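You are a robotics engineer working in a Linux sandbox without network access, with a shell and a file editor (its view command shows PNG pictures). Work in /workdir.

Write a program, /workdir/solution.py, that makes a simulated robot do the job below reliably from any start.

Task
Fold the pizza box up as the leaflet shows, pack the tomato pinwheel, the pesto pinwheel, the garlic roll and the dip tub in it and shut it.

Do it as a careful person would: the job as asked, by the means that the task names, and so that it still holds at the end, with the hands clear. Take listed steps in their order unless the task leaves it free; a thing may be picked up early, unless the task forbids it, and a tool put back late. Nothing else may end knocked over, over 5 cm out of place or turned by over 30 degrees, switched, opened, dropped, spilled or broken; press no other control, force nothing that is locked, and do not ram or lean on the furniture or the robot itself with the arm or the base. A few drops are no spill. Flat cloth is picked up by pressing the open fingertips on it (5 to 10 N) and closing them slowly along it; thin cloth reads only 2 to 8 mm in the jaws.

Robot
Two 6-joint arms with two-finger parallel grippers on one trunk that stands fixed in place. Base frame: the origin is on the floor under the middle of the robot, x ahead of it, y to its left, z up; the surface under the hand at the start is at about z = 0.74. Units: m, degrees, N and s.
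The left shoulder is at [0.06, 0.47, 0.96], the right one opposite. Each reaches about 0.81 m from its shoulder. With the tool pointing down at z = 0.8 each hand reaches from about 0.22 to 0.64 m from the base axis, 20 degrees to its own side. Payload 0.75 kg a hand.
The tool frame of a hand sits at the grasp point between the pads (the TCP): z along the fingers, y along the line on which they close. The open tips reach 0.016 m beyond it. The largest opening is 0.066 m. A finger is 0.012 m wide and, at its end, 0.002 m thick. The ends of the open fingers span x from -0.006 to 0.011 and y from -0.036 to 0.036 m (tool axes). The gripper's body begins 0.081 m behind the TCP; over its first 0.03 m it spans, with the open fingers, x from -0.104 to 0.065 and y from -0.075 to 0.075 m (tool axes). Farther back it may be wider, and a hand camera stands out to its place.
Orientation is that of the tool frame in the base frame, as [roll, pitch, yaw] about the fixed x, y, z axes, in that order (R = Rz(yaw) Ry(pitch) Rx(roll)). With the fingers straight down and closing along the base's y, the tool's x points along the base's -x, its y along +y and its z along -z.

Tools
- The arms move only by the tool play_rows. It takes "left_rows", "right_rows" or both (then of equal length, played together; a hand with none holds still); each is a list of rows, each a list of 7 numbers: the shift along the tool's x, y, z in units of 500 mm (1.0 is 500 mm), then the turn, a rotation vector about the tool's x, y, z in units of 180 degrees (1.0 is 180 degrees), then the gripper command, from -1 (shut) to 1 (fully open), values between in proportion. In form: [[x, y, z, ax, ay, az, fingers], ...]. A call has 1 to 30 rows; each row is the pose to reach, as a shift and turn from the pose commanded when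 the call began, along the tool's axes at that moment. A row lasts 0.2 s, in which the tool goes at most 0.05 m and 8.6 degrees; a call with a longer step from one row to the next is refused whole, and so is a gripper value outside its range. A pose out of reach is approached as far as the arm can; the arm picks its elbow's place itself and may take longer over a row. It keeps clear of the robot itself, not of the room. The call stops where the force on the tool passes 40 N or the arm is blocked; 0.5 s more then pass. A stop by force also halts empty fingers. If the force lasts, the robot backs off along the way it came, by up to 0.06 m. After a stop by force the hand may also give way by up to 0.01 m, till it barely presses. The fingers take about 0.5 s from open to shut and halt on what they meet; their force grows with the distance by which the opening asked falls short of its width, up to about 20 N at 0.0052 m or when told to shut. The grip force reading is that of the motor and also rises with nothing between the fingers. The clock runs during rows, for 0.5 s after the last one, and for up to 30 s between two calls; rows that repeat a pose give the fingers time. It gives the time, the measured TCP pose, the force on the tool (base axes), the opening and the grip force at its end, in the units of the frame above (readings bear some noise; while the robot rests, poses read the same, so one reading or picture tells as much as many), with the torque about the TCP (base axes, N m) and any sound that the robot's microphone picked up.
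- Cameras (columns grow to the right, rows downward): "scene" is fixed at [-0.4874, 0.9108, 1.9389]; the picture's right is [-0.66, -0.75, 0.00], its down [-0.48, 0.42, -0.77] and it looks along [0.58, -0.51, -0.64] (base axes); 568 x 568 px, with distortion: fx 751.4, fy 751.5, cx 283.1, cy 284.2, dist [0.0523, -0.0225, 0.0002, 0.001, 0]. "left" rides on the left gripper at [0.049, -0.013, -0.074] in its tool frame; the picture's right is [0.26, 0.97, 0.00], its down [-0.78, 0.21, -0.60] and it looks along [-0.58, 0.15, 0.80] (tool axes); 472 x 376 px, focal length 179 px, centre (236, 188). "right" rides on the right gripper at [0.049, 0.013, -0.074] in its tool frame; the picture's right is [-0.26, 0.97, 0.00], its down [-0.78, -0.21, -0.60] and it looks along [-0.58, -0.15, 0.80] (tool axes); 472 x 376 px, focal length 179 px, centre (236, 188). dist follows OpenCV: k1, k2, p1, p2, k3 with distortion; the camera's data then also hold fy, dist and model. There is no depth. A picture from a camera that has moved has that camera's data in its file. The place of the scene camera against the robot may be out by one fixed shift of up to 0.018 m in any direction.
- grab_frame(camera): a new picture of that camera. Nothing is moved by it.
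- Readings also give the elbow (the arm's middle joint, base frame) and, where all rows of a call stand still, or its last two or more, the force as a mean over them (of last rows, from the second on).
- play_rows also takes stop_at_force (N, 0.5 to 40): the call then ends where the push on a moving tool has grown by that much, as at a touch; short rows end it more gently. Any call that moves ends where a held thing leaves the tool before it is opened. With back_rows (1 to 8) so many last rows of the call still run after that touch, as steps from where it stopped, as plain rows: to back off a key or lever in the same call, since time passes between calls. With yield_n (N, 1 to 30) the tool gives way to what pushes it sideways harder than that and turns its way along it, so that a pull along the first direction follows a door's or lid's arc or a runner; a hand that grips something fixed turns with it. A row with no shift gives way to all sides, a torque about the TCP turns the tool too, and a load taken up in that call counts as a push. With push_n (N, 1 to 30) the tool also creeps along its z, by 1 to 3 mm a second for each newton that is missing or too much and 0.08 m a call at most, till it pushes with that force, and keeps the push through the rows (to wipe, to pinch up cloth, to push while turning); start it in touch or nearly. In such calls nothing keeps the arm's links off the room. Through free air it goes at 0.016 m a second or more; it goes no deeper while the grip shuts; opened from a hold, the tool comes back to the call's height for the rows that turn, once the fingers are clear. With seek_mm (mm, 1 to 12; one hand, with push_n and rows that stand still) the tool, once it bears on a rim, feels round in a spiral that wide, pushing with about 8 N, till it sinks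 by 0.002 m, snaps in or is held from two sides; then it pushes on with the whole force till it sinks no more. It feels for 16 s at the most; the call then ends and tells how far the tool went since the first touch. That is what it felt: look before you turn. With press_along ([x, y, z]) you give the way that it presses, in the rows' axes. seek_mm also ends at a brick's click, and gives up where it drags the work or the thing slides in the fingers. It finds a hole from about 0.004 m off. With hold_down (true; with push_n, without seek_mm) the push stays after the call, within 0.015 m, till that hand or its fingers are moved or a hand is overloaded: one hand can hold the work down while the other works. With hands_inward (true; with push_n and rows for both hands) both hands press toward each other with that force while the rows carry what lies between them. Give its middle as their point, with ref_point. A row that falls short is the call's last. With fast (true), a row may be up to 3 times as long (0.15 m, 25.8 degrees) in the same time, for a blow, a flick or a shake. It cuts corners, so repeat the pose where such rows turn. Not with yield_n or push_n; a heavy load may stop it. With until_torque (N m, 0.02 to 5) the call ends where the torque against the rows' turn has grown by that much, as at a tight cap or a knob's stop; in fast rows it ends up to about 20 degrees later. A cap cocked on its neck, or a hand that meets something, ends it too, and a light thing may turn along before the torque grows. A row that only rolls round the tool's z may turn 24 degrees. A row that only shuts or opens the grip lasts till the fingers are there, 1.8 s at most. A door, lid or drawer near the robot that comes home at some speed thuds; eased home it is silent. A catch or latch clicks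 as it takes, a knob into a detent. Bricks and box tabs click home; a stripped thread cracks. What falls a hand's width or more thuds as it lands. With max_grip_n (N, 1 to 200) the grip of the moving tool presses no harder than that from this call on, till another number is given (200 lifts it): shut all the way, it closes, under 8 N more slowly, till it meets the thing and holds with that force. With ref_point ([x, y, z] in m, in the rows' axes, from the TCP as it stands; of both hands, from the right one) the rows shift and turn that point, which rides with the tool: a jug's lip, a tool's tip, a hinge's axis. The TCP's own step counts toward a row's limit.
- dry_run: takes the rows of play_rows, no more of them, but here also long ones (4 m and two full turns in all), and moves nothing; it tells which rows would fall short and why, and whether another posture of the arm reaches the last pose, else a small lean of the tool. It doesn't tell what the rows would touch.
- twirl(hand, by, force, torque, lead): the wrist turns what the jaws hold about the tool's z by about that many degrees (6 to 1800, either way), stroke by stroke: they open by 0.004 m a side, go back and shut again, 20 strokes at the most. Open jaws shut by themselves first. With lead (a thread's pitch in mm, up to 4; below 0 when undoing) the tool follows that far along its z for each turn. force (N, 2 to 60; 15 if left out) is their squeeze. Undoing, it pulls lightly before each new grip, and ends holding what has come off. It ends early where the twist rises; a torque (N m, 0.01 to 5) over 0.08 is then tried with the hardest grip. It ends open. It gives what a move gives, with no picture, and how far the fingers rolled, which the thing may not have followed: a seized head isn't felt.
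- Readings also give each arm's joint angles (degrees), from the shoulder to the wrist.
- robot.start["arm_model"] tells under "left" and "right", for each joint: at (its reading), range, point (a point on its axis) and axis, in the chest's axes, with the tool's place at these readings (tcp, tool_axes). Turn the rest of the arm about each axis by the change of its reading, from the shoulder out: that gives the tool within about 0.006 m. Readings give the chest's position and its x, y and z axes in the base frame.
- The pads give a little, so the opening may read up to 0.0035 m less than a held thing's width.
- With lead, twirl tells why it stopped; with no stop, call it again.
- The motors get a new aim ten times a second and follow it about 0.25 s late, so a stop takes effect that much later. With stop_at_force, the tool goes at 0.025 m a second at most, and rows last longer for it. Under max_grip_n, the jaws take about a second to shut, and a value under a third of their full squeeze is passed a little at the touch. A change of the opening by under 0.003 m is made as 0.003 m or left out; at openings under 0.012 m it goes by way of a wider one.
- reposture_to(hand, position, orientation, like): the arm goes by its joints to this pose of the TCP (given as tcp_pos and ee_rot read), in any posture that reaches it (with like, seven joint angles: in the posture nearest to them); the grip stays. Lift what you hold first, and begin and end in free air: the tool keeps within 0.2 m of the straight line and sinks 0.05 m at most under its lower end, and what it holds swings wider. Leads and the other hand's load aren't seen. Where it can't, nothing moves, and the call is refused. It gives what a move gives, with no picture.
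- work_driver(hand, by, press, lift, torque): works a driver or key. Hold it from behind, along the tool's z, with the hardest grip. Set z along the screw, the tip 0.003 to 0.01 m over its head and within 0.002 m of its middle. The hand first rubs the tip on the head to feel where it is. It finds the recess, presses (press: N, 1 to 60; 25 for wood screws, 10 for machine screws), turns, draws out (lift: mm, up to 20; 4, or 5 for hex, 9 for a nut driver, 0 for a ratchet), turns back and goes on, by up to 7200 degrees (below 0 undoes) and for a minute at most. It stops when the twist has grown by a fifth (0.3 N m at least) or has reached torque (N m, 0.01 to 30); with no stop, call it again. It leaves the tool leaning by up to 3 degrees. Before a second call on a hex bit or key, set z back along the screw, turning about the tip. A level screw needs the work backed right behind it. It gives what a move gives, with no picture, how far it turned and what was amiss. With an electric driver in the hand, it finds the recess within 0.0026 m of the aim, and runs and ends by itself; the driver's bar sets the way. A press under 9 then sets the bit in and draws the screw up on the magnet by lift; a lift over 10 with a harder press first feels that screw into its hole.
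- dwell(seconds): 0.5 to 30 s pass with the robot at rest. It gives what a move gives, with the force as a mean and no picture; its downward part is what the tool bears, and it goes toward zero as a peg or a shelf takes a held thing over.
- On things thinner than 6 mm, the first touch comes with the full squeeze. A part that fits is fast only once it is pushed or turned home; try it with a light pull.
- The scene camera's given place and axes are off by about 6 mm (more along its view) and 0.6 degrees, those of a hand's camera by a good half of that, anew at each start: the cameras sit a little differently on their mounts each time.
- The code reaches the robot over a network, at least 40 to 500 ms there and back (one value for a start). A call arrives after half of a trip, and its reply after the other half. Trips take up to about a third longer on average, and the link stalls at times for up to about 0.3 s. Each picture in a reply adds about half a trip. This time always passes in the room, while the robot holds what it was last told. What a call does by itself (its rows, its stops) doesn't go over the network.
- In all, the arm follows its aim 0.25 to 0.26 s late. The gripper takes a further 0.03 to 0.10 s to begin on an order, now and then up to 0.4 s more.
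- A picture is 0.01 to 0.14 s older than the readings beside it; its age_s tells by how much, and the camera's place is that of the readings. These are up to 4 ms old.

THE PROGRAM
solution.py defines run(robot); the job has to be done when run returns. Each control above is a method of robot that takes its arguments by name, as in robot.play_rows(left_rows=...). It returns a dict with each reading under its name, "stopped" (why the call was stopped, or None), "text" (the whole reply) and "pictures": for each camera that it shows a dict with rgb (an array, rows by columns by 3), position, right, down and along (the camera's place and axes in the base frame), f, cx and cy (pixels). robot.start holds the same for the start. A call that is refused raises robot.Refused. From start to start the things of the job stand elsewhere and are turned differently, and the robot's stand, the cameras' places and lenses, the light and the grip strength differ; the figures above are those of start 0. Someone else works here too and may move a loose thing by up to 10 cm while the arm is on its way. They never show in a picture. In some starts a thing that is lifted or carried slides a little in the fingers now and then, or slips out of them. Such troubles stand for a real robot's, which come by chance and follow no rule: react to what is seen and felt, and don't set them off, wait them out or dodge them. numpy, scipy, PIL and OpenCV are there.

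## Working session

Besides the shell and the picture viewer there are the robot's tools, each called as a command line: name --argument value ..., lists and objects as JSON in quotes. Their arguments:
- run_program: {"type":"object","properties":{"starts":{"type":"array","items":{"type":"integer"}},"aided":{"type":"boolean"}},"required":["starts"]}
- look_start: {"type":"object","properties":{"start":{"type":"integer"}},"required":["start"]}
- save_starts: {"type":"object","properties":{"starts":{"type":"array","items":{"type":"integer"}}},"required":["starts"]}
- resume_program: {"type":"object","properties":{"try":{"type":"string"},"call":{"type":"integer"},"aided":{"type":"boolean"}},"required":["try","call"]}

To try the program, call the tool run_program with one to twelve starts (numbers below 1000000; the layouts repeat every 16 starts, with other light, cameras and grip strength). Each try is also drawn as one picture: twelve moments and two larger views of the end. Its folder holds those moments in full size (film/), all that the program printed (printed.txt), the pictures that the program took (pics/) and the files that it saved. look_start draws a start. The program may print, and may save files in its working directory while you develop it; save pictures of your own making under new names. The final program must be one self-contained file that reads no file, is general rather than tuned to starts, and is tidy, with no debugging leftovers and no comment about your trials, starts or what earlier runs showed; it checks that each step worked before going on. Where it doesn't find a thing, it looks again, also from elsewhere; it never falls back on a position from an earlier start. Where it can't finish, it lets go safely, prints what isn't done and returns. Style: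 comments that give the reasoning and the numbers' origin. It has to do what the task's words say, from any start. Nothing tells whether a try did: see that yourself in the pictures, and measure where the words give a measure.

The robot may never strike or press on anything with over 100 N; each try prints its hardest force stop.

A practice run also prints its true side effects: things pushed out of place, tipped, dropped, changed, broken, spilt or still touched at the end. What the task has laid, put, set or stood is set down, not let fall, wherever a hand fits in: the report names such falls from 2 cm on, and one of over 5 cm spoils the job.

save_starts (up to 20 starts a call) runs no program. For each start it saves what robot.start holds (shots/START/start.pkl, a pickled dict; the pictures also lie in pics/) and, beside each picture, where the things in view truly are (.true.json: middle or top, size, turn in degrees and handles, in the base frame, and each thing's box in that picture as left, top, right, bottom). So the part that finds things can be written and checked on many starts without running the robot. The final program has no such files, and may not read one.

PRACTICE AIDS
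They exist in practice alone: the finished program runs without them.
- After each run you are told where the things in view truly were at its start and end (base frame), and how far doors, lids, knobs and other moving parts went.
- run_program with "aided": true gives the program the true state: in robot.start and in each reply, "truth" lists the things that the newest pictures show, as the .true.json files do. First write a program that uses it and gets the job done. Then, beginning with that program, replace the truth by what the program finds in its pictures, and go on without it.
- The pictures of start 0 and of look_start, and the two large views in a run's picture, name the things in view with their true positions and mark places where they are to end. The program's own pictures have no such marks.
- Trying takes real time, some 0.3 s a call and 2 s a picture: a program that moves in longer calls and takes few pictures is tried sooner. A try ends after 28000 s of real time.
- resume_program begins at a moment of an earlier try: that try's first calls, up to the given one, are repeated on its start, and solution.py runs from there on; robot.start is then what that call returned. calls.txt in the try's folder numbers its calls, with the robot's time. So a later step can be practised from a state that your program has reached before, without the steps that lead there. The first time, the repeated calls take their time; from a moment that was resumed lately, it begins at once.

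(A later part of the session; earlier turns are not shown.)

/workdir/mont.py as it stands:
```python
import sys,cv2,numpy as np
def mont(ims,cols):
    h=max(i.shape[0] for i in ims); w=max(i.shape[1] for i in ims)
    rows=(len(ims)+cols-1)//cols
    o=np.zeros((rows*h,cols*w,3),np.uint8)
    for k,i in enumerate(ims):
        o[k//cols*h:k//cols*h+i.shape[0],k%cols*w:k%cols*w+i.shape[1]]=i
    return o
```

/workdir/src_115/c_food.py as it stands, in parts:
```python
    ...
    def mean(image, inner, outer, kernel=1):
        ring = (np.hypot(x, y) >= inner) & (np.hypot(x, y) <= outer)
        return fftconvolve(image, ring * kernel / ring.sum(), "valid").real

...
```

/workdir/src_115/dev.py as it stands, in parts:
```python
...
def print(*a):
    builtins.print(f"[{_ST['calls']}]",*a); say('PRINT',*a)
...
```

```bash
cd /workdir; cat src/d_move.py; tail -50 runs/115_start1333/calls.txt
```

```text
# ---------------------------------------------------------------- moving

# Where a joint comes to rest against its command (degrees), after rising and after falling:
# a fixed part plus a part per N m of the arm's weight. Measured on slow steps in free air.
TRAIL_RISING = (vec(-0.18, -0.27, -0.49, -0.15, -0.25, -0.1), vec(0, 0.061, 0.11, 0, 0.27, 0))
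TRAIL_FALLING = (vec(0.17, 0.62, 0.21, 0.15, 0.19, 0.1), vec(0, 0.242, 0.167, 0, 0.27, 0))
# The middle of the line between the two fingertips, in tool axes.
TIP = vec(2.5, 0, 16)
OPEN = 66.0
# The joints' servo stiffness (N m a degree) and the range that they may be sent to.
STIFFNESS = vec(2.5, 4.6, 4.0, 1.4, 0.65, 0.2)
LOWEST, HIGHEST = vec(-170, -100, 22, -170, 4, -170), vec(170, 69, 170, 170, 120, 170)
# The left arm's joints are read mirrored, and the third of the seven readings is a joint that doesn't exist.
SENSE = {"left": vec(-1, 1, 1, -1, 1, -1), "right": np.ones(6)}
OTHER = {"left": "right", "right": "left"}
# Parked, an arm is folded up beside the work, where it hides little from the scene camera and its own looks on.
PARK = {"left": (vec(290, 410, 920), tool(-68, 22)), "right": (vec(290, -410, 920), tool(68, 22))}


class Arm:
    """One arm: its joints as read (q) and as wanted (goal), and the pose last sent, which allows for their give."""

    def __init__(self, hand, reading, estimate):
        self.hand, self.est = hand, estimate
        self.read(reading)
        self.gap = OPEN
        self.halt()

    def halt(self):
        """At the start and after a stop the last command is known only from where the arm has sagged to."""
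        self.goal, self.way, self.adrift = self.q.copy(), np.zeros(6), True
        self.sent = forward(self.hand, self.q - self.trail(self.q))[:2]
        self.relax()

    def read(self, r):
        h = self.hand
        p, R = np.array(r[h + "_tcp_pos"]) * 1000, Rotation.from_euler("xyz", r[h + "_ee_rot"], degrees=True)
        self.q = inverse(h, p, R.as_matrix())
        if self.q is None:
            self.q = np.delete(r[h + "_joint angles"], 2) * SENSE[h]
        self.width = r[h + "_grip_width"] * 1000

    def trail(self, q):
        load = weight_torque(self.hand, q)
        rising, falling = (a + b * load for a, b in (TRAIL_RISING, TRAIL_FALLING))
        return (rising * (1 + self.way) + falling * (1 - self.way)) / 2

    def pose(self, q=None):
        """Where the fingertips truly are, and the tool's true axes."""
        q = self.q if q is None else q
        p, R = forward(self.hand, q + self.est.joint_error(self.hand, q))[:2]
        return p + R @ TIP, R

    def aim(self):
        return self.pose(self.goal)

    def lag(self):
        return norm(self.aim()[0] - self.pose()[0])

    def reaches(self, p, R):
        q = inverse(self.hand, p - R @ TIP, R)
        return q is not None and (q >= LOWEST).all() and (q <= HIGHEST).all()

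    def joints_for(self, p, R):
        q = inverse(self.hand, p - R @ TIP, R)
        if not self.reaches(p, R):
            raise Trouble(f"the {self.hand} arm can't reach {np.round(p)}")
        return q - self.est.joint_error(self.hand, q)

    def relax(self):
        self.push, self.trim = np.zeros(3), np.zeros(6)

    def lever(self, q):
        """Joint torques (N m) for each newton at the fingertips."""
        p, R, axes, at = forward(self.hand, q)
        return np.cross(axes, p + R @ TIP - at) / 1000

    def command(self, q):
        """The pose to send so that the joints come to rest at q, given the way each one turns."""
        self.way = np.clip(self.way + (q - self.goal) / 0.06, -1, 1)
        self.goal = q
        return forward(self.hand, q - self.trail(q) + self.trim + self.lever(q) @ self.push / STIFFNESS)[:2]


class Rig:
    """The robot with both arms steered by true fingertip poses."""

    def __init__(self, robot):
        self.robot, self.reply, self.est, self.clicks = robot, robot.start, Estimate(), 0
        self.arm = {h: Arm(h, robot.start, self.est) for h in HANDS}
        # What the arms keep out of on their way, as corners of blocks: furniture and the zone of the board.
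        self.blocks = {"table": ((265, -900, 0), (2000, 900, 740)), "stand": ((-900, -900, 0), (180, 900, 838)),
                       "leaflet": ((640, -240, 0), (900, 240, 1050)), "board": ((290, 185, 0), (700, 420, BOARD)),
                       "food": ((295, 200, 0), (695, 410, 783))}

    def took(self, reply):
        self.reply = reply
        self.clicks += str(reply.get("heard")).count("click")
        for arm in self.arm.values():
            arm.read(reply)

    def anchor(self, hand):
        """Rows are relative to the last command, so where that is in doubt it is set by an absolute move.

        With the hands close together that move is refused; it is then left till the next call."""
        p, R = self.arm[hand].sent
        angles = Rotation.from_matrix(R).as_euler("xyz", degrees=True)
        like = np.insert(self.arm[hand].goal * SENSE[hand], 2, 0)
        self.arm[hand].adrift = True
        with suppress(self.robot.Refused):
            self.took(self.robot.reposture_to(hand=hand, position=(p / 1000).tolist(), orientation=angles.tolist(),
                                              like=like.tolist()))
            self.arm[hand].adrift = False
            self.check()

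    def check(self):
        """A stop of either arm drops the commands of both."""
        why = self.reply["stopped"] or next((k for k in self.reply if "out of reach" in k), None)
        lost = re.search(r"\((\w+) hand\): the held thing left", why or "")
        if lost and self.arm[lost[1]].gap > 0:
            # Card between open fingers passes for a held thing. Nothing is lost, so take up the commands again.
            for hand in HANDS:
                self.anchor(hand)
        elif why:
            for arm in self.arm.values():
                arm.halt()
            raise Trouble(why)

    def play(self, tracks, **options):
        """tracks: for each hand a list of (joints, gap), one a row."""
        count = max(len(t) for t in tracks.values())
        poses = {h: [(*self.arm[h].sent, self.arm[h].gap)] for h in tracks}
        for k in range(count):
            new = {}
            for h, track in tracks.items():
                q, gap, *push = track[min(k, len(track) - 1)]
                self.arm[h].push = push[0] if push else self.arm[h].push
                new[h] = self.arm[h].command(q) + (gap,)
            # The limits of a row are 50 mm and 8.6 degrees.
            parts = int(np.ceil(max(1, *(max(norm(new[h][0] - poses[h][-1][0]) / 48,
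                                             norm(turn_vec(poses[h][-1][1].T @ new[h][1])) / 8.3) for h in tracks))))
            for h, (p, R, gap) in new.items():
                p0, R0, _ = poses[h][-1]
                w = turn_vec(R0.T @ R)
                poses[h] += [(p0 + (p - p0) * j / parts, R0 @ turn(w * j / parts), gap) for j in range(1, parts + 1)]
        first, total = 1, len(poses[h])
        for h in tracks:
            if self.arm[h].adrift:
                self.anchor(h)
        while first < total:
            rows = {}
            for h in tracks:
                p0, R0 = self.arm[h].sent
                rows[h + "_rows"] = [np.r_[R0.T @ (p - p0) / 500, turn_vec(R0.T @ R) / 180,
                                           np.clip(2 * gap / OPEN - 1, -1, 1)].tolist()
                                     for p, R, gap in poses[h][first:first + 30]]
            self.took(self.robot.play_rows(**rows, **options))
            last = re.search(r"in row (\d+)", self.reply["stopped"] or "")
            first = min(total, first + (int(last[1]) if last else 30))
            for h in tracks:
                *self.arm[h].sent, self.arm[h].gap = poses[h][first - 1]
            self.check()

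    def track(self, hand, points, step):
        """Rows along straight lines through (tip, axes[, gap[, push]]) points, `step` mm a row."""
        arm = self.arm[hand]
        (p0, R0), gap0, push0, rows = arm.aim(), arm.gap, arm.push, []
        for point in points:
            p, R, gap, push = tuple(point) + (gap0, push0)[len(point) - 2:]
            w = turn_vec(R0.T @ R)
            n = int(np.ceil(max(norm(p - p0) / step, norm(w) / min(7.0, step * 0.6), abs(gap - gap0) / (2 * step),
                                norm(push - push0) / 6, 1e-3)))
            for k in np.arange(1, n + 1) / n:
                rows.append((arm.joints_for(p0 + (p - p0) * k, R0 @ turn(w * k)), gap0 + (gap - gap0) * k,
                             push0 + (push - push0) * k))
            p0, R0, gap0, push0 = p, R, gap, push
        if step < 8:
            # Take up the joints' friction before the tips have anywhere to go.
            lead = rows[0][0] - arm.goal
            rows.insert(0, (arm.goal + np.clip(lead, -0.12, 0.12), arm.gap))
        return rows

    def move(self, step=35.0, rest=0, options=None, **paths):
        tracks = {h: self.track(h, path, step) for h, path in paths.items()}
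        self.play({h: t + t[-1:] * rest for h, t in tracks.items()}, **options or {})

    def distances(self, spheres):
        """How far some spheres are from the furniture, the food and the box."""
        p, r = spheres[:, :3], spheres[:, 3]
        to_block = lambda p, lo, hi: (np.linalg.norm(p - np.clip(p, lo, hi), axis=1) - r).min()
        far = {name: to_block(p, lo, hi) for name, (lo, hi) in self.blocks.items()}
        far["box"] = min(to_block((p - t) @ R, *PANEL_BLOCK[name]) for name, (R, t) in self.shape.items())
        return far

    def room(self, hand, q, gap):
        mine, other = balls(hand, q + self.est.joint_error(hand, q), gap), self.arm[OTHER[hand]]
        return dict(self.distances(mine), arm=apart(mine, balls(other.hand, other.goal, other.gap)))

    def route(self, hand, q1, gap):
        """Joint rows through free air: straight in the joints if that is clear, else over the top."""
        arm = self.arm[hand]
        self.shape = self.est.panels()
        widest = max(gap, arm.gap)
        free = lambda q: min(self.room(hand, q, widest).values())

        def raised(q, by):
            p, R = arm.pose(q)
            back = unit((SHOULDER[hand] - p) * [1, 1, 0])
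            for share in (0, 0.3, 0.6, 1):
                if arm.reaches(p + by * (UP + share * back), R):
                    return arm.joints_for(p + by * (UP + share * back), R)
            return q

        def rows(*stops):
            out = []
            for a, b in zip(stops, stops[1:]):
                n = int(np.ceil(max(abs(b - a) / vec(3, 3, 3.5, 6, 6, 7)) + 1e-6))
                out += [a + (b - a) * k / n for k in range(1, n + 1)]
            return out

        q0, home = arm.goal, arm.joints_for(*PARK[hand])
        enough = min(15, free(q0) - 1, free(q1) - 1)
        ways = [(), *[(raised(q0, by), raised(q1, by)) for by in (30, 70, 120)]]
        ways += [(ways[2][0], home, ways[2][1]), (ways[3][0], home, ways[3][1])]
        best = None
        for way in ways:
            track = rows(q0, *way, q1)
            least = min(map(free, track))
            if best is None or least > best[0]:
                best = least, track
            if least >= enough:
                break
        if best[0] < min(enough, 0) - 3:
            raise Trouble(f"the {hand} hand has no free way")
        return best[1]

    def travel(self, hand, p, R, gap, rest=0):
        track = self.route(hand, self.arm[hand].joints_for(p, R), gap)
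        self.play({hand: [(q, gap) for q in track + track[-1:] * rest]})

    def settle(self, hand, within=1.5, most=12.0, tries=3):
        """Make up for the give of the joints under load, by at most `most` mm."""
        arm = self.arm[hand]
        for _ in range(tries):
            miss = arm.lag()
            if miss < within or most <= 0:
                break
            arm.trim = arm.trim + (arm.goal - arm.q) * min(0.9, most / miss)
            most -= 0.9 * miss
            self.play({hand: [(arm.goal, arm.gap)] * 2})

    def look(self, name):
        pic = self.robot.grab_frame(camera=name)["pictures"][name]
        cam = self.est.place(Camera(name, pic, self.arm[name].q if name in HANDS else None))
        for hand, arm in self.arm.items():
            if hand == name:
                cam.hide_fingers(*arm.pose(), arm.width)
            else:
                cam.hide_arm(balls(hand, arm.q + self.est.joint_error(hand, arm.q), arm.gap))
        return cam

    def park(self, hand):
        self.arm[hand].relax()
        self.travel(hand, *PARK[hand], OPEN)

    def withdraw(self):
        """From any state: let go, draw both hands back along their fingers and up, and park them."""
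        for hand, arm in self.arm.items():
            if arm.q[2] < 24 and arm.pose()[0][2] > TABLE + 200:
                # The elbow is straight at 11 degrees. From there it bends the right way only as the hand goes down.
                bent = arm.q + (30 - arm.q[2]) * vec(0, 0.15, 1, 0, -1.15, 0)
                self.play({hand: [(q, arm.gap) for q in np.linspace(arm.q, bent, 7)]})
            p, R = arm.pose()
            arm.goal, arm.trim = arm.q, np.zeros(6)
            gap = min(OPEN, max(arm.gap, arm.width + 20))
            way = [p - 30 * R[:, 2] + up * UP for up in (0, 35, 70) if p[2] + up < TABLE + 160]
            with suppress(Trouble):
                self.move(step=10, **{hand: [(p, R, gap, NONE)] + [(to, R) for to in way if arm.reaches(to, R)]})
        for hand in sorted(HANDS, key=lambda h: -self.arm[h].pose()[0][2]):
            self.park(hand)




137 300.2 s play_rows
138 304.7 s play_rows
139 309.1 s play_rows
140 311.9 s play_rows
141 313.4 s play_rows
142 316.3 s play_rows
143 321.5 s play_rows
144 323.1 s play_rows
145 323.2 s grab_frame
146 323.3 s grab_frame
147 323.5 s grab_frame
148 328.0 s play_rows
149 329.0 s play_rows
150 330.2 s play_rows
151 330.3 s grab_frame
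152 330.5 s grab_frame
153 330.6 s grab_frame
154 336.8 s play_rows
155 340.0 s play_rows
156 346.8 s play_rows
157 347.7 s play_rows
158 352.2 s play_rows
159 352.3 s grab_frame
160 352.4 s grab_frame
161 352.5 s grab_frame
162 356.6 s play_rows
163 360.1 s play_rows
164 365.4 s play_rows
165 370.6 s play_rows
166 376.3 s play_rows
167 377.1 s reposture_to
168 377.9 s play_rows
169 378.7 s reposture_to
170 380.9 s play_rows
171 381.7 s play_rows
172 387.4 s play_rows
173 393.1 s play_rows
174 393.9 s reposture_to
175 394.7 s play_rows
176 395.5 s reposture_to
177 397.7 s play_rows
178 398.5 s play_rows
179 404.0 s play_rows
180 409.7 s play_rows
181 410.5 s reposture_to
182 411.3 s play_rows
183 412.1 s reposture_to
184 414.3 s play_rows
185 415.1 s play_rows
186 420.7 s play_rows
```

```bash
cd /workdir; cat src/c_est.py; cat pp.py hack_1321.py build.py src/dev.py
```

```text
# ---------------------------------------------------------------- seeing

# A hull round one finger of the shut hand, a little wider than its outline in the pictures: tool axes, from the tip.
FINGER = np.array([(7, -1, 1), (7, 4, 1), (-6, -1, 1), (19, -1, -50), (21, 30, -45), (25, 35, -85), (-25, -1, -85)])


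class Camera:
    """A picture with the place it was taken from."""

    def __init__(self, name, pic, q=None):
        self.name, self.q = name, q
        self.given = (np.array(pic["position"]) * 1000, np.array([pic["right"], pic["down"], pic["along"]]).T)
        self.p, self.R = self.given
        self.f = vec(pic["f"], pic.get("fy", pic["f"]))
        self.centre = vec(pic["cx"], pic["cy"]) - 0.5
        self.dist = np.array(pic["dist"]) if "dist" in pic else None
        im = cv2.GaussianBlur(np.asarray(pic["rgb"], np.float32), (0, 0), 0.7)
        self.light, self.brown = im.mean(2), im[..., 0] - im[..., 2]
        # Log ratios of the colours don't change in a shadow. The grey table gives the colour cast.
        red, green, blue = np.log(im + 4).transpose(2, 0, 1)
        grey = (abs(red - blue) < 0.2) & (self.light > 60)
        self.warm, self.red = (c - (np.median(c[grey]) if grey.any() else 0) for c in (red - blue, red - green))
        # 1 for card (warm 0.53, red 0.2), -1 for grey, 0 for wood (red 0.37) and for the black robot.
        self.card = np.where(self.warm > 0.27, (self.red < 0.3) & (self.light > 25), -1.0 * (self.light > 62))
        self.card = self.card.astype(np.float32)

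    def hide(self, mask):
        """Leave out the robot: its shiny parts would pass for table, and its dark ones, lit by the card, for card."""
        self.card[(mask > 0) & ((self.card < 0) | (self.light < 62))] = 0

    def hide_arm(self, spheres):
        depth = (spheres[:, :3] - self.p) @ self.R[:, 2]
        mask = np.zeros(self.card.shape, np.uint8)
        for u, r, d in zip(self.project(spheres[:, :3]), spheres[:, 3], depth):
            if d > 1.5 * r:
                cv2.circle(mask, np.clip(u, -9999, 9999).astype(int).tolist(), int(1.25 * r * self.f[0] / d), 1, -1)
        self.hide(mask)

    def hide_fingers(self, tips, R, gap):
        """For the hand that carries the camera."""
        mask = np.zeros(self.card.shape, np.uint8)
        for side in (1, -1):
            corners = self.project((FINGER + Y * gap / 2) * vec(1, side, 1) @ R.T + tips)
            cv2.fillConvexPoly(mask, cv2.convexHull(corners.astype(np.int32)), 1)
        self.hide(mask)

    def project(self, P):
        Q = (P - self.p) @ self.R
        x = Q[..., :2] / np.maximum(Q[..., 2:], 1.0)
        if self.dist is not None:
            k1, k2, p1, p2, k3 = self.dist
            r2, a, b = np.minimum((x * x).sum(-1, keepdims=True), 1), x[..., :1], x[..., 1:]
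            x = x * (1 + r2 * (k1 + r2 * (k2 + r2 * k3))) + np.concatenate(
                [2 * p1 * a * b + p2 * (r2 + 2 * a * a), p1 * (r2 + 2 * b * b) + 2 * p2 * a * b], -1)
        return x * self.f + self.centre

    def sample(self, image, u, outside=np.nan):
        return map_coordinates(image, [u[..., 1], u[..., 0]], order=1, cval=outside)


# Layout of the estimate: for each arm 6 joint offsets, 2 flexes under weight and the camera's seat
# (shift, turn); the scene camera's seat; the box's x, y, table height and yaw; one angle a crease.
ARM_AT = {"left": 0, "right": 14}
SCENE_AT, BOX_AT, CREASE_AT = 28, 34, 38
STATE = CREASE_AT + len(NAMES)
# From this angle on a crease can stand against the table like a cut edge.
SHARP_CREASE = 50
# Three straight edges of each open fingertip, in tool axes: a point, the next one, and one inside the finger.
FINGER_EDGES = np.array([[(a + d * k) * side, (a + d * (k + 0.02)) * side, vec(2.5, 36, 4) * side]
                         for a, d in ((vec(-2.5, 33, 16), vec(9.8, 0, 0)), (vec(7.3, 35.1, 16), vec(4.2, 8.4, -20)),
                                      (vec(-2.5, 33, 16), vec(-6, 1.6, -20)))
                         for k in (0.15, 0.3, 0.5, 0.7, 0.85) for side in (vec(1, 1, 1), vec(1, -1, 1))])


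class Estimate:
    """All that is only known from pictures, as one Gaussian, updated picture by picture."""

    def __init__(self):
        self.forget()

    def forget(self):
        """The spreads cover the stated errors: 2 to 6 degrees at the tool, up to 18 mm for the scene camera."""
        arm = [0.8, 0.5, 0.5, 2.2, 1.3, 3.0, 0.05, 0.1, 3, 3, 3, 0.4, 0.4, 0.4]
        spread = vec(*arm, *arm, 12, 12, 12, 0.7, 0.7, 0.7, 20, 20, 0.5, 4, *[0.02] * len(NAMES))
        self.x, self.C = np.zeros(STATE), np.diag(spread ** 2)
        # The search for the blank starts from the middle of the table between the arms.
        self.x[BOX_AT:BOX_AT + 3] = 470, 0, TABLE

    def joint_error(self, hand, q, x=None):
        x = (self.x if x is None else x)[ARM_AT[hand]:]
        return x[:6] + vec(0, x[6], x[7], 0, 0, 0) * weight_torque(hand, q)

    def box(self, x=None):
        x = self.x if x is None else x
        return Rz(x[BOX_AT + 3]), x[BOX_AT:BOX_AT + 3].copy()

    def angles(self, x=None):
        return dict(zip(NAMES, (self.x if x is None else x)[CREASE_AT:STATE]))

    def panels(self, x=None):
        return fold(self.angles(x), *self.box(x))

    def reset(self, i, value, spread):
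        self.x[i] = value
        self.C[i, :] = self.C[:, i] = 0
        self.C[i, i] = spread ** 2

    def expect(self, name, angle, spread):
        self.reset(CREASE_AT + NAMES.index(name), angle, spread)

    def shaken(self, shift, yaw):
        for i, s in ((0, shift), (1, shift), (3, yaw)):
            self.C[BOX_AT + i, BOX_AT + i] += s * s

    def moved(self, x, y, yaw, spread):
        self.x[BOX_AT:BOX_AT + 2], self.x[BOX_AT + 3] = (x, y), yaw
        self.shaken(spread, spread / 2 + 1)

    def seat(self, cam, x):
        """Put the camera where x says (x[STATE:] is this picture's own small error).

        Returns the screws (index, turn axis, point, shift) by which the entries of x move it."""
        p, R = cam.given
        eye, none = np.eye(3), np.zeros(3)
        if cam.name == "scene":
            i, pivot, frame, screws = SCENE_AT, p, eye, []
        else:
            a = ARM_AT[cam.name]
            p0, R0 = forward(cam.name, cam.q)[:2]
            pivot, frame, axes, at = forward(cam.name, cam.q + self.joint_error(cam.name, cam.q, x))
            p, R, i = pivot + frame @ R0.T @ (p - p0), frame @ R0.T @ R, a + 8
            load = weight_torque(cam.name, cam.q)
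            screws = [(a + j, axes[j], at[j], none) for j in range(6)]
            screws += [(a + 5 + j, axes[j] * load[j], at[j], none) for j in (1, 2)]
        for first, axes in ((i, frame), (STATE, eye)):
            p, R = p + axes @ x[first:first + 3], turn(axes @ x[first + 3:first + 6]) @ R
            screws += [(first + j, none, p, axes[:, j]) for j in range(3)]
            screws += [(first + 3 + j, axes[:, j], p, none) for j in range(3)]
        cam.p, cam.R = p, R
        return screws

    def place(self, cam):
        self.seat(cam, np.r_[self.x, np.zeros(6)])
        return cam

    def rims(self, cam, x):
        """The rim samples on the faces that look toward the camera: places and outward normals."""
        panels = self.panels(x)
        P, N = np.zeros((len(EDGE_PANEL), 3)), np.zeros((len(EDGE_PANEL), 3))
        facing = np.zeros(len(EDGE_PANEL))
        for k, name in enumerate(NAMES):
            R, t = panels[name]
            m = EDGE_PANEL == k
            mid = EDGE_PLACE[m] @ R[:, :2].T + R[:, 2] * CARD / 2 + t
            facing[m] = (cam.p - mid) @ R[:, 2] / np.linalg.norm(cam.p - mid, axis=1)
            P[m] = mid + np.outer(np.sign(facing[m]), R[:, 2] * CARD / 2)
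            N[m] = EDGE_NORMAL[m] @ R[:, :2].T
        return panels, P, N, facing

    @staticmethod
    def crossings(cam, panels, P):
        """For the sight line to each point: is card in front of it, is card behind it?"""
        ray = P - cam.p
        depth = np.linalg.norm(ray, axis=1)
        before, behind = np.zeros(len(P), bool), np.zeros(len(P), bool)
        for name, (R, t) in panels.items():
            o, d = (cam.p - t) @ R, ray @ R
            s = (CARD / 2 - o[2]) / np.where(abs(d[:, 2]) < 1e-6, 1e-6, d[:, 2])
            hit = (s > 0) & inside(PANELS[name][3], o[:2] + s[:, None] * d[:, :2])
            before |= hit & (s * depth < depth - 2)
            behind |= hit & (s * depth >= depth - 2)
        return before, behind

    def fit_fingers(self, cam):
        """The open fingertips in a hand's own picture tell how its camera is shifted on its mount."""
        p, R = forward(cam.name, cam.q)[:2]
        cam.p, cam.R = cam.given
        shift, light = np.zeros(3), np.log(cam.light + 10)
        for step, count in ((1, 11), (0.25, 4)):
            shifts = shift + step * np.array(list(product(range(-count, count + 1), repeat=3)))
            u, ahead, within = np.moveaxis(cam.project((FINGER_EDGES - shifts[:, None, None]) @ R.T + p), 2, 0)
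            n = (ahead - u)[..., ::-1] * [1, -1]
            n *= np.sign(((u - within) * n).sum(-1, keepdims=True)) / np.linalg.norm(n, axis=-1, keepdims=True)
            contrast = (cam.sample(light, u + n, 0) - cam.sample(light, u - n, 0)).mean(1)
            shift = shifts[contrast.argmax()]
        if contrast.max() > 0.3:
            for k in range(3):
                self.reset(ARM_AT[cam.name] + 8 + k, shift[k], 0.6)

    def search(self, cams, span, turns, gain=0.06):
        """Try the box at every 4 mm within `span` and at these yaws; move it if it covers card far better there.

        Returns whether it moved, and the share of its area that is now seen on card, summed over the cameras."""
        panels, cell, storey = fold(self.angles()), 4.0, 12.0
        P = np.concatenate([FACES[name] @ R.T + t for name, (R, t) in panels.items()])
        level = np.round((P[:, 2] - 2) / storey).clip(0).astype(int)
        m, n = int(span / cell), int(np.hypot(*P[:, :2].T).max() / cell) + 2
        ticks, (_, c) = np.arange(-m - n, m + n + 1) * cell, self.box()
        maps = np.zeros((level.max() + 1, len(ticks), len(ticks)), np.float32)
        for k, cam in product(set(level), cams):
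            grid = np.stack(np.meshgrid(ticks, ticks, 2 + k * storey, indexing="ij"), -1)[:, :, 0] + c
            maps[k] += cam.sample(cam.card, cam.project(grid), 0) * ((grid - cam.p) @ cam.R[:, 2] > 25)
        windows = sliding_window_view(maps, (2 * m + 1, 2 * m + 1), (1, 2))
        yaws = self.x[BOX_AT + 3] + np.r_[0, turns]
        scores = np.array([windows[(level, *(np.round((P @ Rz(yaw).T)[:, :2] / cell).astype(int) + n).T)].mean(0)
                           for yaw in yaws])
        k, i, j = np.unravel_index(scores.argmax(), scores.shape)
        moved = scores.max() > scores[0, m - 1:m + 2, m - 1:m + 2].max() + gain
        if moved:
            self.reset(BOX_AT, c[0] + (i - m) * cell, 8)
            self.reset(BOX_AT + 1, c[1] + (j - m) * cell, 8)
            self.reset(BOX_AT + 3, wrap(yaws[k]), 3)
        return moved, scores.max()

    def apparent(self, cam):
        """Where this camera alone would put the box."""
        alone = deepcopy(self)
        alone.search([cam], 120, (), gain=0)
        return alone.box()[1]

    def aim_scene(self, cam, apparent):
        """Turn the scene camera so that what it saw at `apparent` lies where the hands found the box."""
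        by = np.degrees(np.cross(unit(apparent - cam.p), unit(self.box()[1] - cam.p)))
        for k in range(3):
            self.reset(SCENE_AT + 3 + k, by[k], 0.4)

    def choose(self, cams, options):
        """Of some sets of crease angles, the one whose outline covers most card and least table.

        A rim as wide as the estimate's error, 2.5 mm, doesn't count against any. The first set is
        the expected one, and stands unless another is better by 500 square mm."""
        scores = np.zeros(len(options))
        scores[0] = 500
        for k, option in enumerate(options):
            panels = fold({**self.angles(), **option}, *self.box())
            outlines = [RIMS[name] @ R.T + t for name, (R, t) in panels.items()]
            for cam in cams:
                covered = np.zeros(cam.card.shape, np.uint8)
                for P in outlines:
                    cv2.fillPoly(covered, [np.clip(cam.project(P) * 4, -40000, 40000).astype(np.int32)], 1, shift=2)
                at = next(iter(option))
                R, t = self.panels()[at]
                pixel = norm(R @ RIMS[at].mean(0) + t - cam.p) / cam.f[0]
                rim = np.ones((2 * round(2.5 / pixel) + 1,) * 2)
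                scores[k] += pixel ** 2 * (np.sum(cam.card[cv2.dilate(covered, rim) > 0] > 0)
                                           - np.sum(cam.card[cv2.erode(covered, rim) > 0] < 0))
        return options[scores.argmax()]

    def update(self, cam, rounds=7):
        """Pull the estimate onto the card's edges in a picture. Returns (matched, expected) samples."""
        own = [0.2] * 3 + [0.01] * 3 if cam.name == "scene" else [0.7] * 3 + [0.15] * 3
        prior = np.r_[self.x, np.zeros(6)]
        C = np.zeros((STATE + 6, STATE + 6))
        C[:STATE, :STATE], C[STATE:, STATE:] = self.C, np.diag(vec(*own) ** 2)
        info, x, wide = np.linalg.inv(C), prior.copy(), C
        level = np.percentile(cam.brown, 92)
        # A crease shows as an edge once it is well folded. It belongs to the later of its two panels.
        cut = (EDGE_BEYOND < 0) | (self.x[CREASE_AT + np.maximum(EDGE_PANEL, EDGE_BEYOND)] > SHARP_CREASE)
        robot = cv2.dilate((cv2.blur(cam.light, (7, 7)) < 48).astype(np.float32), np.ones((5, 5)))
        for k in range(rounds):
            screws = self.seat(cam, x)
            panels, P, N, facing = self.rims(cam, x)
            u = cam.project(P)
            ok = cut & ((P - cam.p) @ cam.R[:, 2] > 25) & (abs(facing) > 0.12)
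            ok &= cam.sample(robot, u, 1) == 0
            i = np.flatnonzero(ok)
            before, behind = self.crossings(cam, panels, P[i] + N[i] * 1.5)
            i = i[~before & ~behind]
            P, N, u = P[i], N[i], u[i]
            if len(i) < 8:
                return 0, len(i)
            D = np.stack([cam.project(P + e * 0.1) - u for e in np.eye(3)], -1) * 10
            tangent = np.cross(np.array([panels[n][0][:, 2] for n in NAMES])[EDGE_PANEL[i]], N)
            n = np.einsum("nij,nj->ni", D, tangent)[:, ::-1] * [1, -1]
            n /= np.linalg.norm(n, axis=1)[:, None] + 1e-9
            n *= np.sign(np.einsum("ni,nij,nj->n", n, D, N))[:, None]
            g = np.einsum("ni,nij->nj", n, D)
            J = np.zeros((len(i), STATE + 6))
            swing = lambda axis, at: (g * np.cross(np.radians(axis), P - at)).sum(1)
            for j, axis, at, shift in screws:
                J[:, j] = -swing(axis, at) - g @ shift
            J[:, BOX_AT:BOX_AT + 3] = g
            J[:, BOX_AT + 3] = swing(UP, x[BOX_AT:BOX_AT + 3])
            for j, name in enumerate(NAMES):
                R, t = panels[name]
                J[:, CREASE_AT + j] = swing(R @ PANELS[name][2], R @ PANELS[name][1] + t) * MOVED_BY[EDGE_PANEL[i], j]
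            # Search as far as the doubt that is left; it is narrowed from round to round.
            reach = np.clip(2.5 * np.sqrt(((J @ wide) * J).sum(1)), 2.5, 30)
            s = np.arange(-np.ceil(reach.max()) - 1.5, np.ceil(reach.max()) + 1.6, 0.5)
            line = u[:, None] + s[:, None] * n[:, None]
            profile = cam.sample(cam.brown, line)
            fall, s = np.nan_to_num(profile[:, :-4] - profile[:, 4:]), s[2:-2]
            fall[cam.sample(robot, line[:, 2:-2], 1) > 0] = 0
            best = np.argmax(fall * np.exp(-0.4 * (s / reach[:, None]) ** 2) * (abs(s) <= reach[:, None]), 1)
            best, row = np.clip(best, 1, len(s) - 2), np.arange(len(i))
            a, b, c = fall[row, best - 1], fall[row, best], fall[row, best + 1]
            miss = s[best] + 0.5 * np.clip((a - c) / (2 * np.minimum(a - 2 * b + c, -1e-6)), -1, 1)
            found = (b > 0.2 * level) & (a > 0) & (c > 0)
            step, scale = np.zeros(STATE + 6), np.maximum(0.6, reach / 5)
            for _ in range(5):
                # Neighbouring samples share their errors, so four of them count as one.
                w = found / (1 + ((miss - J @ step) / scale) ** 2) ** 1.5 / scale ** 2 / 4
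                H = info + J.T @ (J * w[:, None])
                step = np.linalg.solve(H, J.T @ (w * miss) + info @ (prior - x))
            x = x + step
            post = np.linalg.inv(H)
            wide = post + C * 0.3 ** (k + 1)
        good = found & (abs(miss - J @ step) < 1.2)
        self.seat(cam, x)
        self.x, self.C = x[:STATE], (post + post.T)[:STATE, :STATE] / 2
        return int(good.sum()), len(i)


"pp.py RUNDIR n... : saved pictures of a final-build run"
import sys,glob,cv2,numpy as np
from mont import mont
d=glob.glob(f'runs/{sys.argv[1]}*')[0]
ims=[]
for c in sys.argv[2:]:
    f=glob.glob(f'{d}/pics/{int(c):03d}_*.png')
    if not f: print(c,'none'); continue
    im=cv2.imread(f[0])
    if im.shape[0]>500: im=cv2.resize(im[190:490,60:437],(472,376))
    cv2.putText(im,c,(5,20),0,0.7,(0,255,255),2); ims.append(im)
cv2.imwrite('v/pv.png',mont(ims,min(3,len(ims))))
_restore=restore
def restore(rig):
    _restore(rig); _ST['calls']=385
    for a in rig.arm.values(): a.read(rig.robot.start); a.halt()
    rig.arm['left'].gap=0; rig.arm['right'].gap=50
    rig.est.moved(395,-30,5,3)
_shut=_Job.shut
def shut(s,again):
    if not again: raise Trouble('hack')
    _shut(s,again)
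_Job.shut=shut
#!/usr/bin/env python3
"""build.py final | build.py [stop=TITLE] [RUN CHECKPOINT]"""
import sys,glob,pickle,base64,zlib
s='\n\n'.join(open(f).read().strip('\n')+'\n' for f in sorted(glob.glob('src/[a-y]_*.py')))
args=[a for a in sys.argv[1:] if not a.startswith('stop=')]; stop=next((a[5:] for a in sys.argv if a.startswith('stop=')),None)
if args!=['final']:
    res=None
    if args:
        run=glob.glob(f'runs/{args[0]}*')[0]; ck=pickle.load(open(run+'/ck.pkl','rb'))
        name=next(k for k in ck if args[1] in k); n,st=ck[name]
        res=(n,base64.b64encode(zlib.compress(st)).decode(),name); print('resume',run,n,name)
    s+=f'RESUME={res!r}\nSTOP={stop!r}\n'+open('src/dev.py').read()
compile(s,'solution.py','exec'); open('solution.py','w').write(s)
# ---- dev helpers
import pickle, base64, time, traceback, zlib, inspect, builtins
np.set_printoptions(precision=1, suppress=True, linewidth=220)
_LOG=[]; _TXT=open('log.txt','w'); _ST={'calls':0,'truth':{}, 'ck':{}, 'last':{}}
SHORT={'right side':'near','left side':'far','right front ear':'near front ear','left front ear':'far front ear','right back ear':'near back ear','left back ear':'far back ear','front wall':'front','wall top':'top','inner wall':'inner','back wall':'back','lid':'lid','lid flap':'flap','right lid wing':'near wing','left lid wing':'far wing'}
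ABBR={'near front ear':'nfe','far front ear':'ffe','near back ear':'nbe','far back ear':'fbe','near wing':'nw','far wing':'fw'}
def say(*a):
    builtins.print(f"[{_ST['calls']}]",*[round(float(x),1) if isinstance(x,(float,np.floating)) else x for x in a],file=_TXT,flush=True)
def print(*a):
    builtins.print(f"[{_ST['calls']}]",*a); say('PRINT',*a)
def changes():
    T,L,o=_ST['truth'],_ST['last'],[]
    for n,t in T.items():
        if n in NAMES and 'now' in t:
            if abs(t['now']-L.get(n,0))>2.5: L[n]=t['now']; o.append(f"{ABBR.get(n,n)}={t['now']:.0f}")
        elif n=='pizza box' or n in FOOD:
            p=np.r_[np.array(t['centre'])*1000,wrap(t.get('yaw',0)+180)*(n=='pizza box')]
            if abs(p-L.get(n,0)).max()>3: L[n]=p; o.append(f"{n[:5]}={np.round(p).astype(int).tolist()}".replace(' ',''))
    return ' '.join(o)
class Spy:
    def __init__(s,r):
        s.r=r; s.start=r.start; s.Refused=r.Refused; s.note(r.start)
    def note(s,d):
        for t in d.get('truth',[]) or []:
            n=t['name'].replace('pizza box ',''); t=dict(t); t['call']=_ST['calls']; _ST['truth'][SHORT.get(n,n)]=t
    def __getattr__(s,n):
        def f(**k):
            d=getattr(s.r,n)(**k); _ST['calls']+=1; s.note(d)
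            e={a:b for a,b in d.items() if a not in('pictures','text')}; e['fn']=n; e['call']=_ST['calls']
            e['pictures']={c:{a:b for a,b in p.items() if a!='rgb'} for c,p in d.get('pictures',{}).items()}
            rig=_ST.get('rig')
            if rig: e['x']=rig.est.x.copy(); e['arm']={h:(a.goal.copy(),a.way.copy(),a.sent,a.q.copy(),a.gap) for h,a in rig.arm.items()}
            if n=='grab_frame' and rig: e['C']=rig.est.C.astype(np.float64); e['jpg']=cv2.imencode('.png',d['pictures'][k['camera']]['rgb'])[1]
            _LOG.append(e)
            ex=[l for l in d.get('text','').split('\n') if l and not l.startswith(('left','right','time','chest','taken','stops so far'))]
            fr=[]; f_=inspect.currentframe().f_back
            while f_ and f_.f_code.co_name not in('attempt','run'):
                if f_.f_code.co_name not in('play','move','slide','travel','go','look','<listcomp>','<lambda>'): fr.append(f_.f_code.co_name)
                f_=f_.f_back
            ch=changes(); hands=[h for h in HANDS if h+'_rows' in k]
            if n!='grab_frame' or ch: say('<'.join(fr[:2]),*[f"{h[0]}{len(k[h+'_rows'])} w={d[h+'_grip_width']*1000:.1f} F={norm(d[h+'_force']):.0f}" for h in hands],ch,*(['!!',d.get('stopped'),ex] if d.get('stopped') or ex else []),d.get('heard') or '')
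            return d
        return f
def cmp(rig):
    e=rig.est; T=_ST['truth']; A=e.angles()
    d=e.x[BOX_AT:BOX_AT+4][[0,1,3]]
    if 'pizza box' not in T: return f'est {d} '+' '.join(f'{ABBR.get(n,n)}={a:.0f}' for n,a in A.items() if abs(a)>2)
    b=T['pizza box']; t=np.r_[np.array(b['centre'][:2])*1000,wrap(b['yaw']+180)]
    return f'est {d} err {d-t} '+' '.join(f"{ABBR.get(n,n)}={A[n]:.0f}/{T[n]['now']:.0f}" for n in NAMES if n in T and 'now' in T[n] and abs(A[n]-T[n]['now'])>3)
def checkpoint(rig,name):
    _ST['ck'][name]=(_ST['calls'],pickle.dumps({k:v for k,v in vars(rig).items() if k not in('arm','est','robot','reply','shape')}|{'arm':{h:{k:v for k,v in vars(a).items() if k!='est'} for h,a in rig.arm.items()},'est':vars(rig.est)}))
    T=_ST['truth']
    say('== done',name,'t',rig.reply.get('time'),' '.join(f"{ABBR.get(n,n)}={T[n]['now']:.0f}" for n in NAMES if n in T and abs(T[n].get('now',0))>2))
def restore(rig):
    _ST['calls']=RESUME[0]; S=pickle.loads(zlib.decompress(base64.b64decode(RESUME[1])))
    vars(rig.est).update(S.pop('est'))
    for h,a in S.pop('arm').items(): vars(rig.arm[h]).update({'adrift':False}|a)
    vars(rig).update(S); rig.reply=rig.robot.start
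class Halt(BaseException): pass
_Job=Job
class Job(_Job):
    def __init__(s,robot):
        super().__init__(robot); _ST['rig']=s
        if RESUME: restore(s)
    def steps(s):
        L=list(super().steps())
        return L[[t for t,_ in L].index(RESUME[2])+1:] if RESUME else L
    def attempt(s,title,step):
        ok=super().attempt(title,step)
        if ok: checkpoint(s,title)
        if STOP and STOP in title: raise Halt
        return ok
    def survey(s,*o):
        t=time.process_time(); r=super().survey(*o); say('   survey',cmp(s),f'{time.process_time()-t:.1f}s'); return r
    def find_blank(s,again):
        super().find_blank(again); say('   found',cmp(s),s.est.x[:34])
    def see_food(s,cam,name,*a):
        p=super().see_food(cam,name,*a); T=_ST['truth'].get(name)
        say('   food',name,p,'err',None if p is None or not T else p[:2]-np.array(T['centre'][:2])*1000); return p
_run=run
def run(robot):
    try: _run(Spy(robot))
    except Halt: pass
    except Exception: say('\n'.join(l for l in traceback.format_exc().split('\n') if not l.strip().startswith(('~','^')))[-1200:]); builtins.print('CRASH')
    finally: pickle.dump(_LOG,open('log.pkl','wb')); pickle.dump(_ST['ck'],open('ck.pkl','wb'))
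```

```bash
cd /workdir; python3 pp.py 115_start1333 155 156 157 172 173 174 178 179 180 187 188 189
```

```text
(no output)
```

View /workdir/v/pv.png

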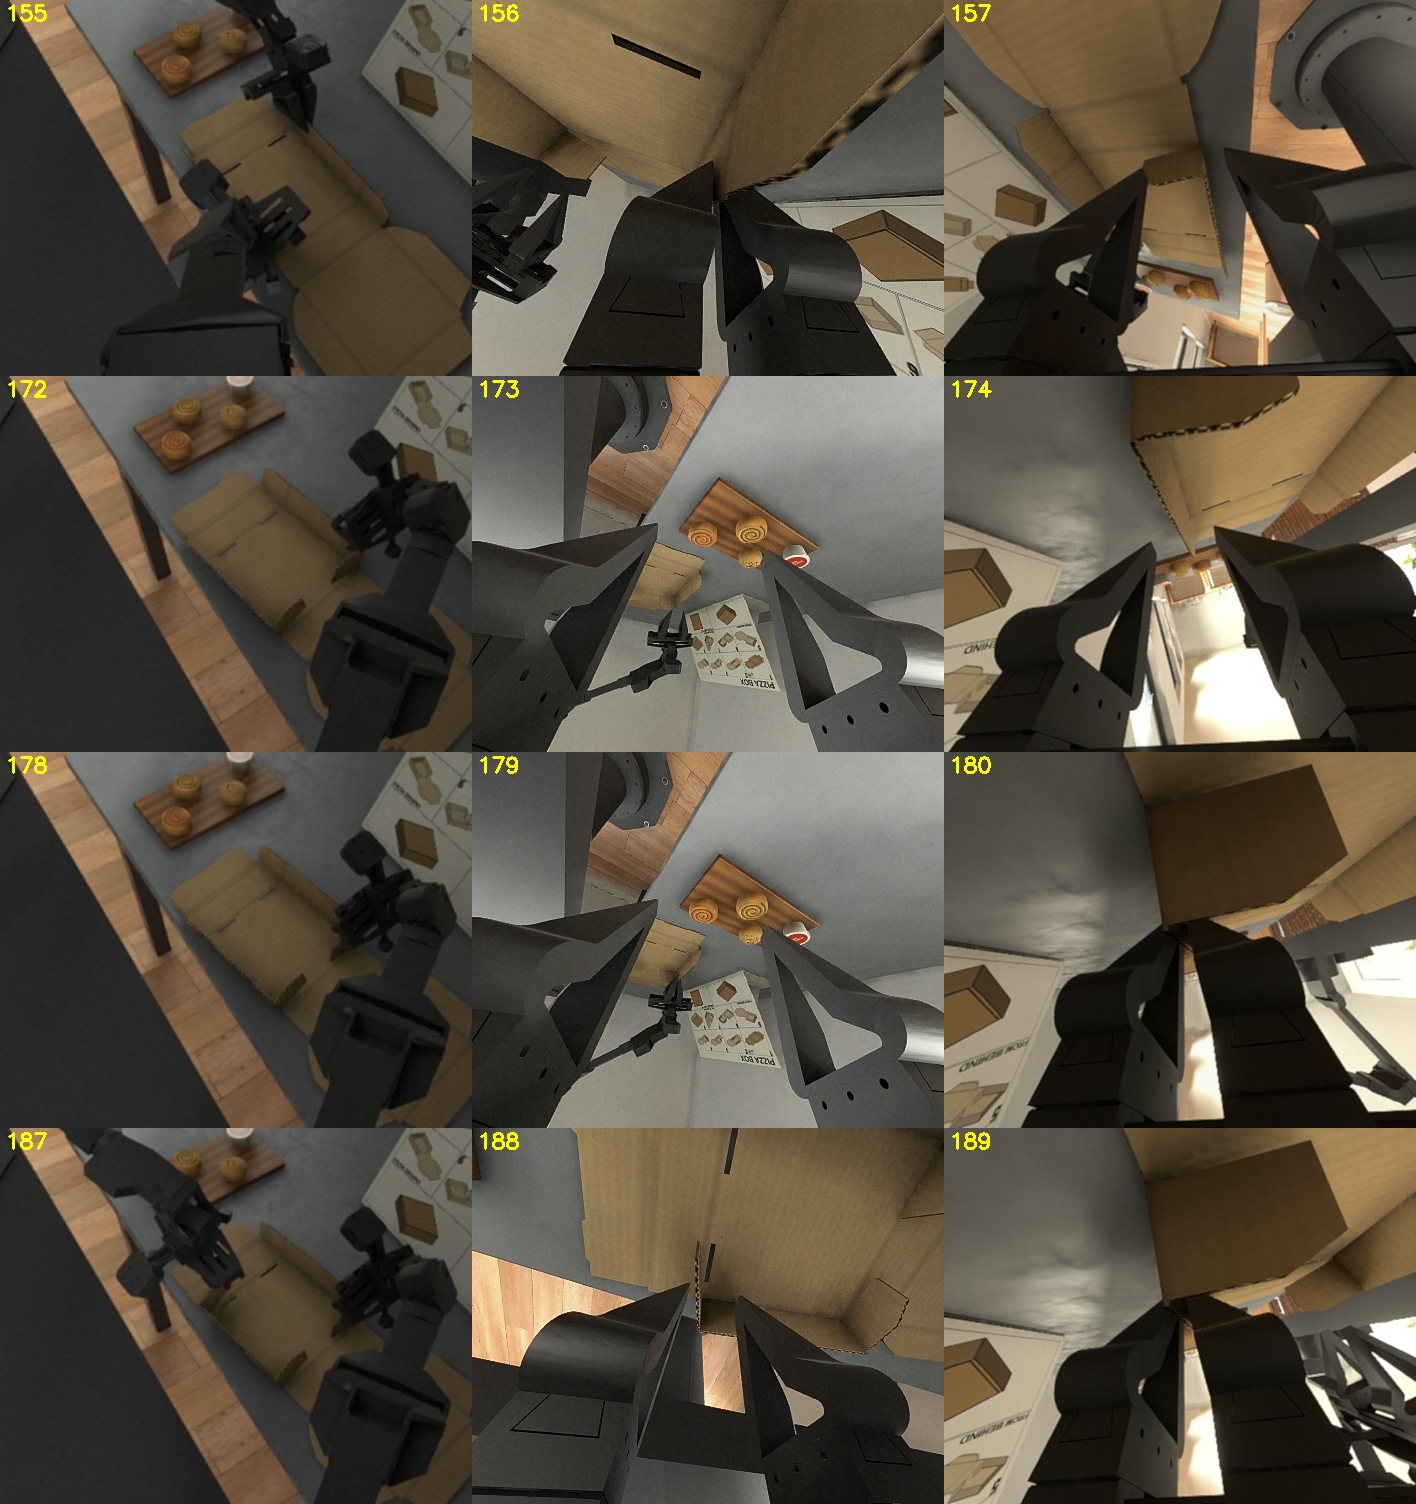

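```bash
cd /workdir; python3 build.py "stop=far front ear"; cat sm.sh lg.sh; python3 - <<'E'
import cv2,numpy as np
for n in ('172_scene','178_scene','187_scene'):
    im=cv2.imread(f'runs/115_start1333/pics/{n}.png').astype(float)
    print(n, im[330:340,330:340].mean((0,1)), im[330:345,190:205].mean((0,1)), np.percentile(im.mean(2),[10,50,90,99]))
E
```

```text
#!/bin/bash
# summary of a run: troubles, stops and the last state
for d in runs/$1*; do echo "== $d $(grep -c . $d/calls.txt) calls"; grep -E 'PRINT|Error|passed its limit|out of reach' $d/log.txt | grep -v '!!' | cut -c1-130; grep '== done' $d/log.txt | tail -1 | cut -c1-200; done
#!/bin/bash
# lg.sh run from to [width]
awk -F'[][]' -v a=$2 -v b=$3 '$2>=a && $2<=b' runs/$1*/log.txt | grep -v -E '^\[[0-9]+\] (park|lift|settle|anchor|withdraw|find_blank)[^=]*(=[^=]*=[^=]*)?$' | sed -e 's/ the commanded pose.*//' -e 's/ [0-9.]*s$//' -e 's/tomat=[^ ]* //; s/pesto=[^ ]* //; s/garli=[^ ]* //; s/dipt=[^ ]* //' | cut -c1-${4:-150}
172_scene [26.6  41.39 50.77] [ 62.48444444  81.90222222 102.90222222] [ 32.66666667  67.33333333 118.66666667 157.66666667]
178_scene [16.36 19.7  21.55] [ 62.87555556  82.02666667 103.25333333] [ 33.66666667  68.         118.66666667 157.66666667]
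187_scene [15.2  18.63 19.91] [ 62.43555556  81.48444444 102.42666667] [ 31.66666667  59.         117.         147.66666667]
```

run_program --starts '[1333]' --aided true

```text
start 1333: the program ran to its end; ended at 398 s after 179 calls; force stops 0; side effects: none; picture: runs/116_start1333/film.png
truly, at the start (base frame, m): pizza box middle [0.449, -0.02, 0.741], turned -170.0 degrees; tomato pinwheel middle [0.366, 0.259, 0.764], turned -57.0 degrees; pizza box inside top [0.449, -0.022, 0.743], turned -170.0 degrees; pesto pinwheel middle [0.423, 0.325, 0.764], turned 73.0 degrees; garlic roll middle [0.486, 0.264, 0.767], turned -87.0 degrees; dip tub middle [0.541, 0.331, 0.767], turned -87.0 degrees; serving board middle [0.453, 0.295, 0.746], turned -87.0 degrees; pizza box inner wall middle [0.419, 0.145, 0.741], turned to 0.0 degrees (shut 90.0, open 0.0); pizza box right side middle [0.344, -0.039, 0.741], turned to 0.0 degrees (shut 90.0, open 0.0); pizza box right front ear middle [0.324, 0.071, 0.741], turned to -0.0 degrees (shut 90.0, open 0.0); pizza box wall top middle [0.424, 0.118, 0.741], turned to -0.0 degrees (shut 90.0, open 0.0); pizza box front wall middle [0.429, 0.09, 0.741], turned to -0.0 degrees (shut 90.0, open 0.0); pizza box right back ear middle [0.364, -0.149, 0.741], turned to 0.0 degrees (shut 90.0, open 0.0); pizza box left front ear middle [0.534, 0.109, 0.741], turned to -0.0 degrees (shut 90.0, open 0.0); pizza box back wall middle [0.469, -0.13, 0.741], turned to -0.0 degrees (shut 90.0, open 0.0); pizza box left side middle [0.554, -0.001, 0.741], turned to 0.0 degrees (shut 90.0, open 0.0)
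truly, at the end (base frame, m): pizza box middle [0.392, -0.039, 0.742], turned -170.0 degrees; tomato pinwheel middle [0.366, 0.259, 0.764], turned -57.0 degrees; pizza box inside top [0.392, -0.041, 0.743], turned -170.0 degrees; pesto pinwheel middle [0.423, 0.325, 0.764], turned 73.0 degrees; garlic roll middle [0.486, 0.264, 0.767], turned -87.0 degrees; dip tub middle [0.541, 0.331, 0.767], turned -87.0 degrees; pizza box right side middle [0.305, -0.055, 0.766], turned to 75.7 degrees (shut 90.0, open 0.0); pizza box right front ear middle [0.317, 0.038, 0.773], turned to 78.6 degrees (shut 90.0, open 0.0); pizza box right back ear middle [0.347, -0.13, 0.773], turned to 93.1 degrees (shut 90.0, open 0.0); pizza box front wall middle [0.372, 0.071, 0.742], turned to 0.2 degrees (shut 90.0, open 0.0); pizza box wall top middle [0.367, 0.099, 0.742], turned to -0.0 degrees (shut 90.0, open 0.0); pizza box inner wall middle [0.362, 0.126, 0.742], turned to -0.0 degrees (shut 90.0, open 0.0); pizza box back wall middle [0.412, -0.149, 0.742], turned to -0.2 degrees (shut 90.0, open 0.0); serving board middle [0.453, 0.295, 0.746], turned -87.0 degrees; pizza box left back ear middle [0.466, -0.109, 0.773], turned to 93.0 degrees (shut 90.0, open 0.0); pizza box left side middle [0.478, -0.023, 0.766], turned to 76.3 degrees (shut 90.0, open 0.0)
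truly, parts that move: pizza box inner wall turns from 90 (shut) to 0 (open) degrees: 0 at the start, 0 to 0 on the way, -0 at the end; pizza box right side turns from 90 (shut) to 0 (open) degrees: 0 at the start, -7.4 to 142.8 on the way, 75.7 at the end; pizza box right front ear turns from 90 (shut) to 0 (open) degrees: -0 at the start, -17 to 146.2 on the way, 78.6 at the end; pizza box wall top turns from 90 (shut) to 0 (open) degrees: -0 at the start, -0 to -0 on the way, -0 at the end; pizza box front wall turns from 90 (shut) to 0 (open) degrees: -0 at the start, -0 to 1 on the way, 0.2 at the end; pizza box right back ear turns from 90 (shut) to 0 (open) degrees: 0 at the start, -17 to 172 on the way, 93.1 at the end; pizza box left front ear turns from 90 (shut) to 0 (open) degrees: -0 at the start, -10 to -0 on the way, -0.4 at the end; pizza box back wall turns from 90 (shut) to 0 (open) degrees: -0 at the start, -2 to 3.9 on the way, -0.2 at the end
[160] the far front ear: the box has been moved
[165] the far front ear: right hand out of reach, approached as far as the arm can
[172] the far front ear: right hand out of reach, approached as far as the arm can
[179] the far front ear: right hand out of reach, approached as far as the arm can
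```

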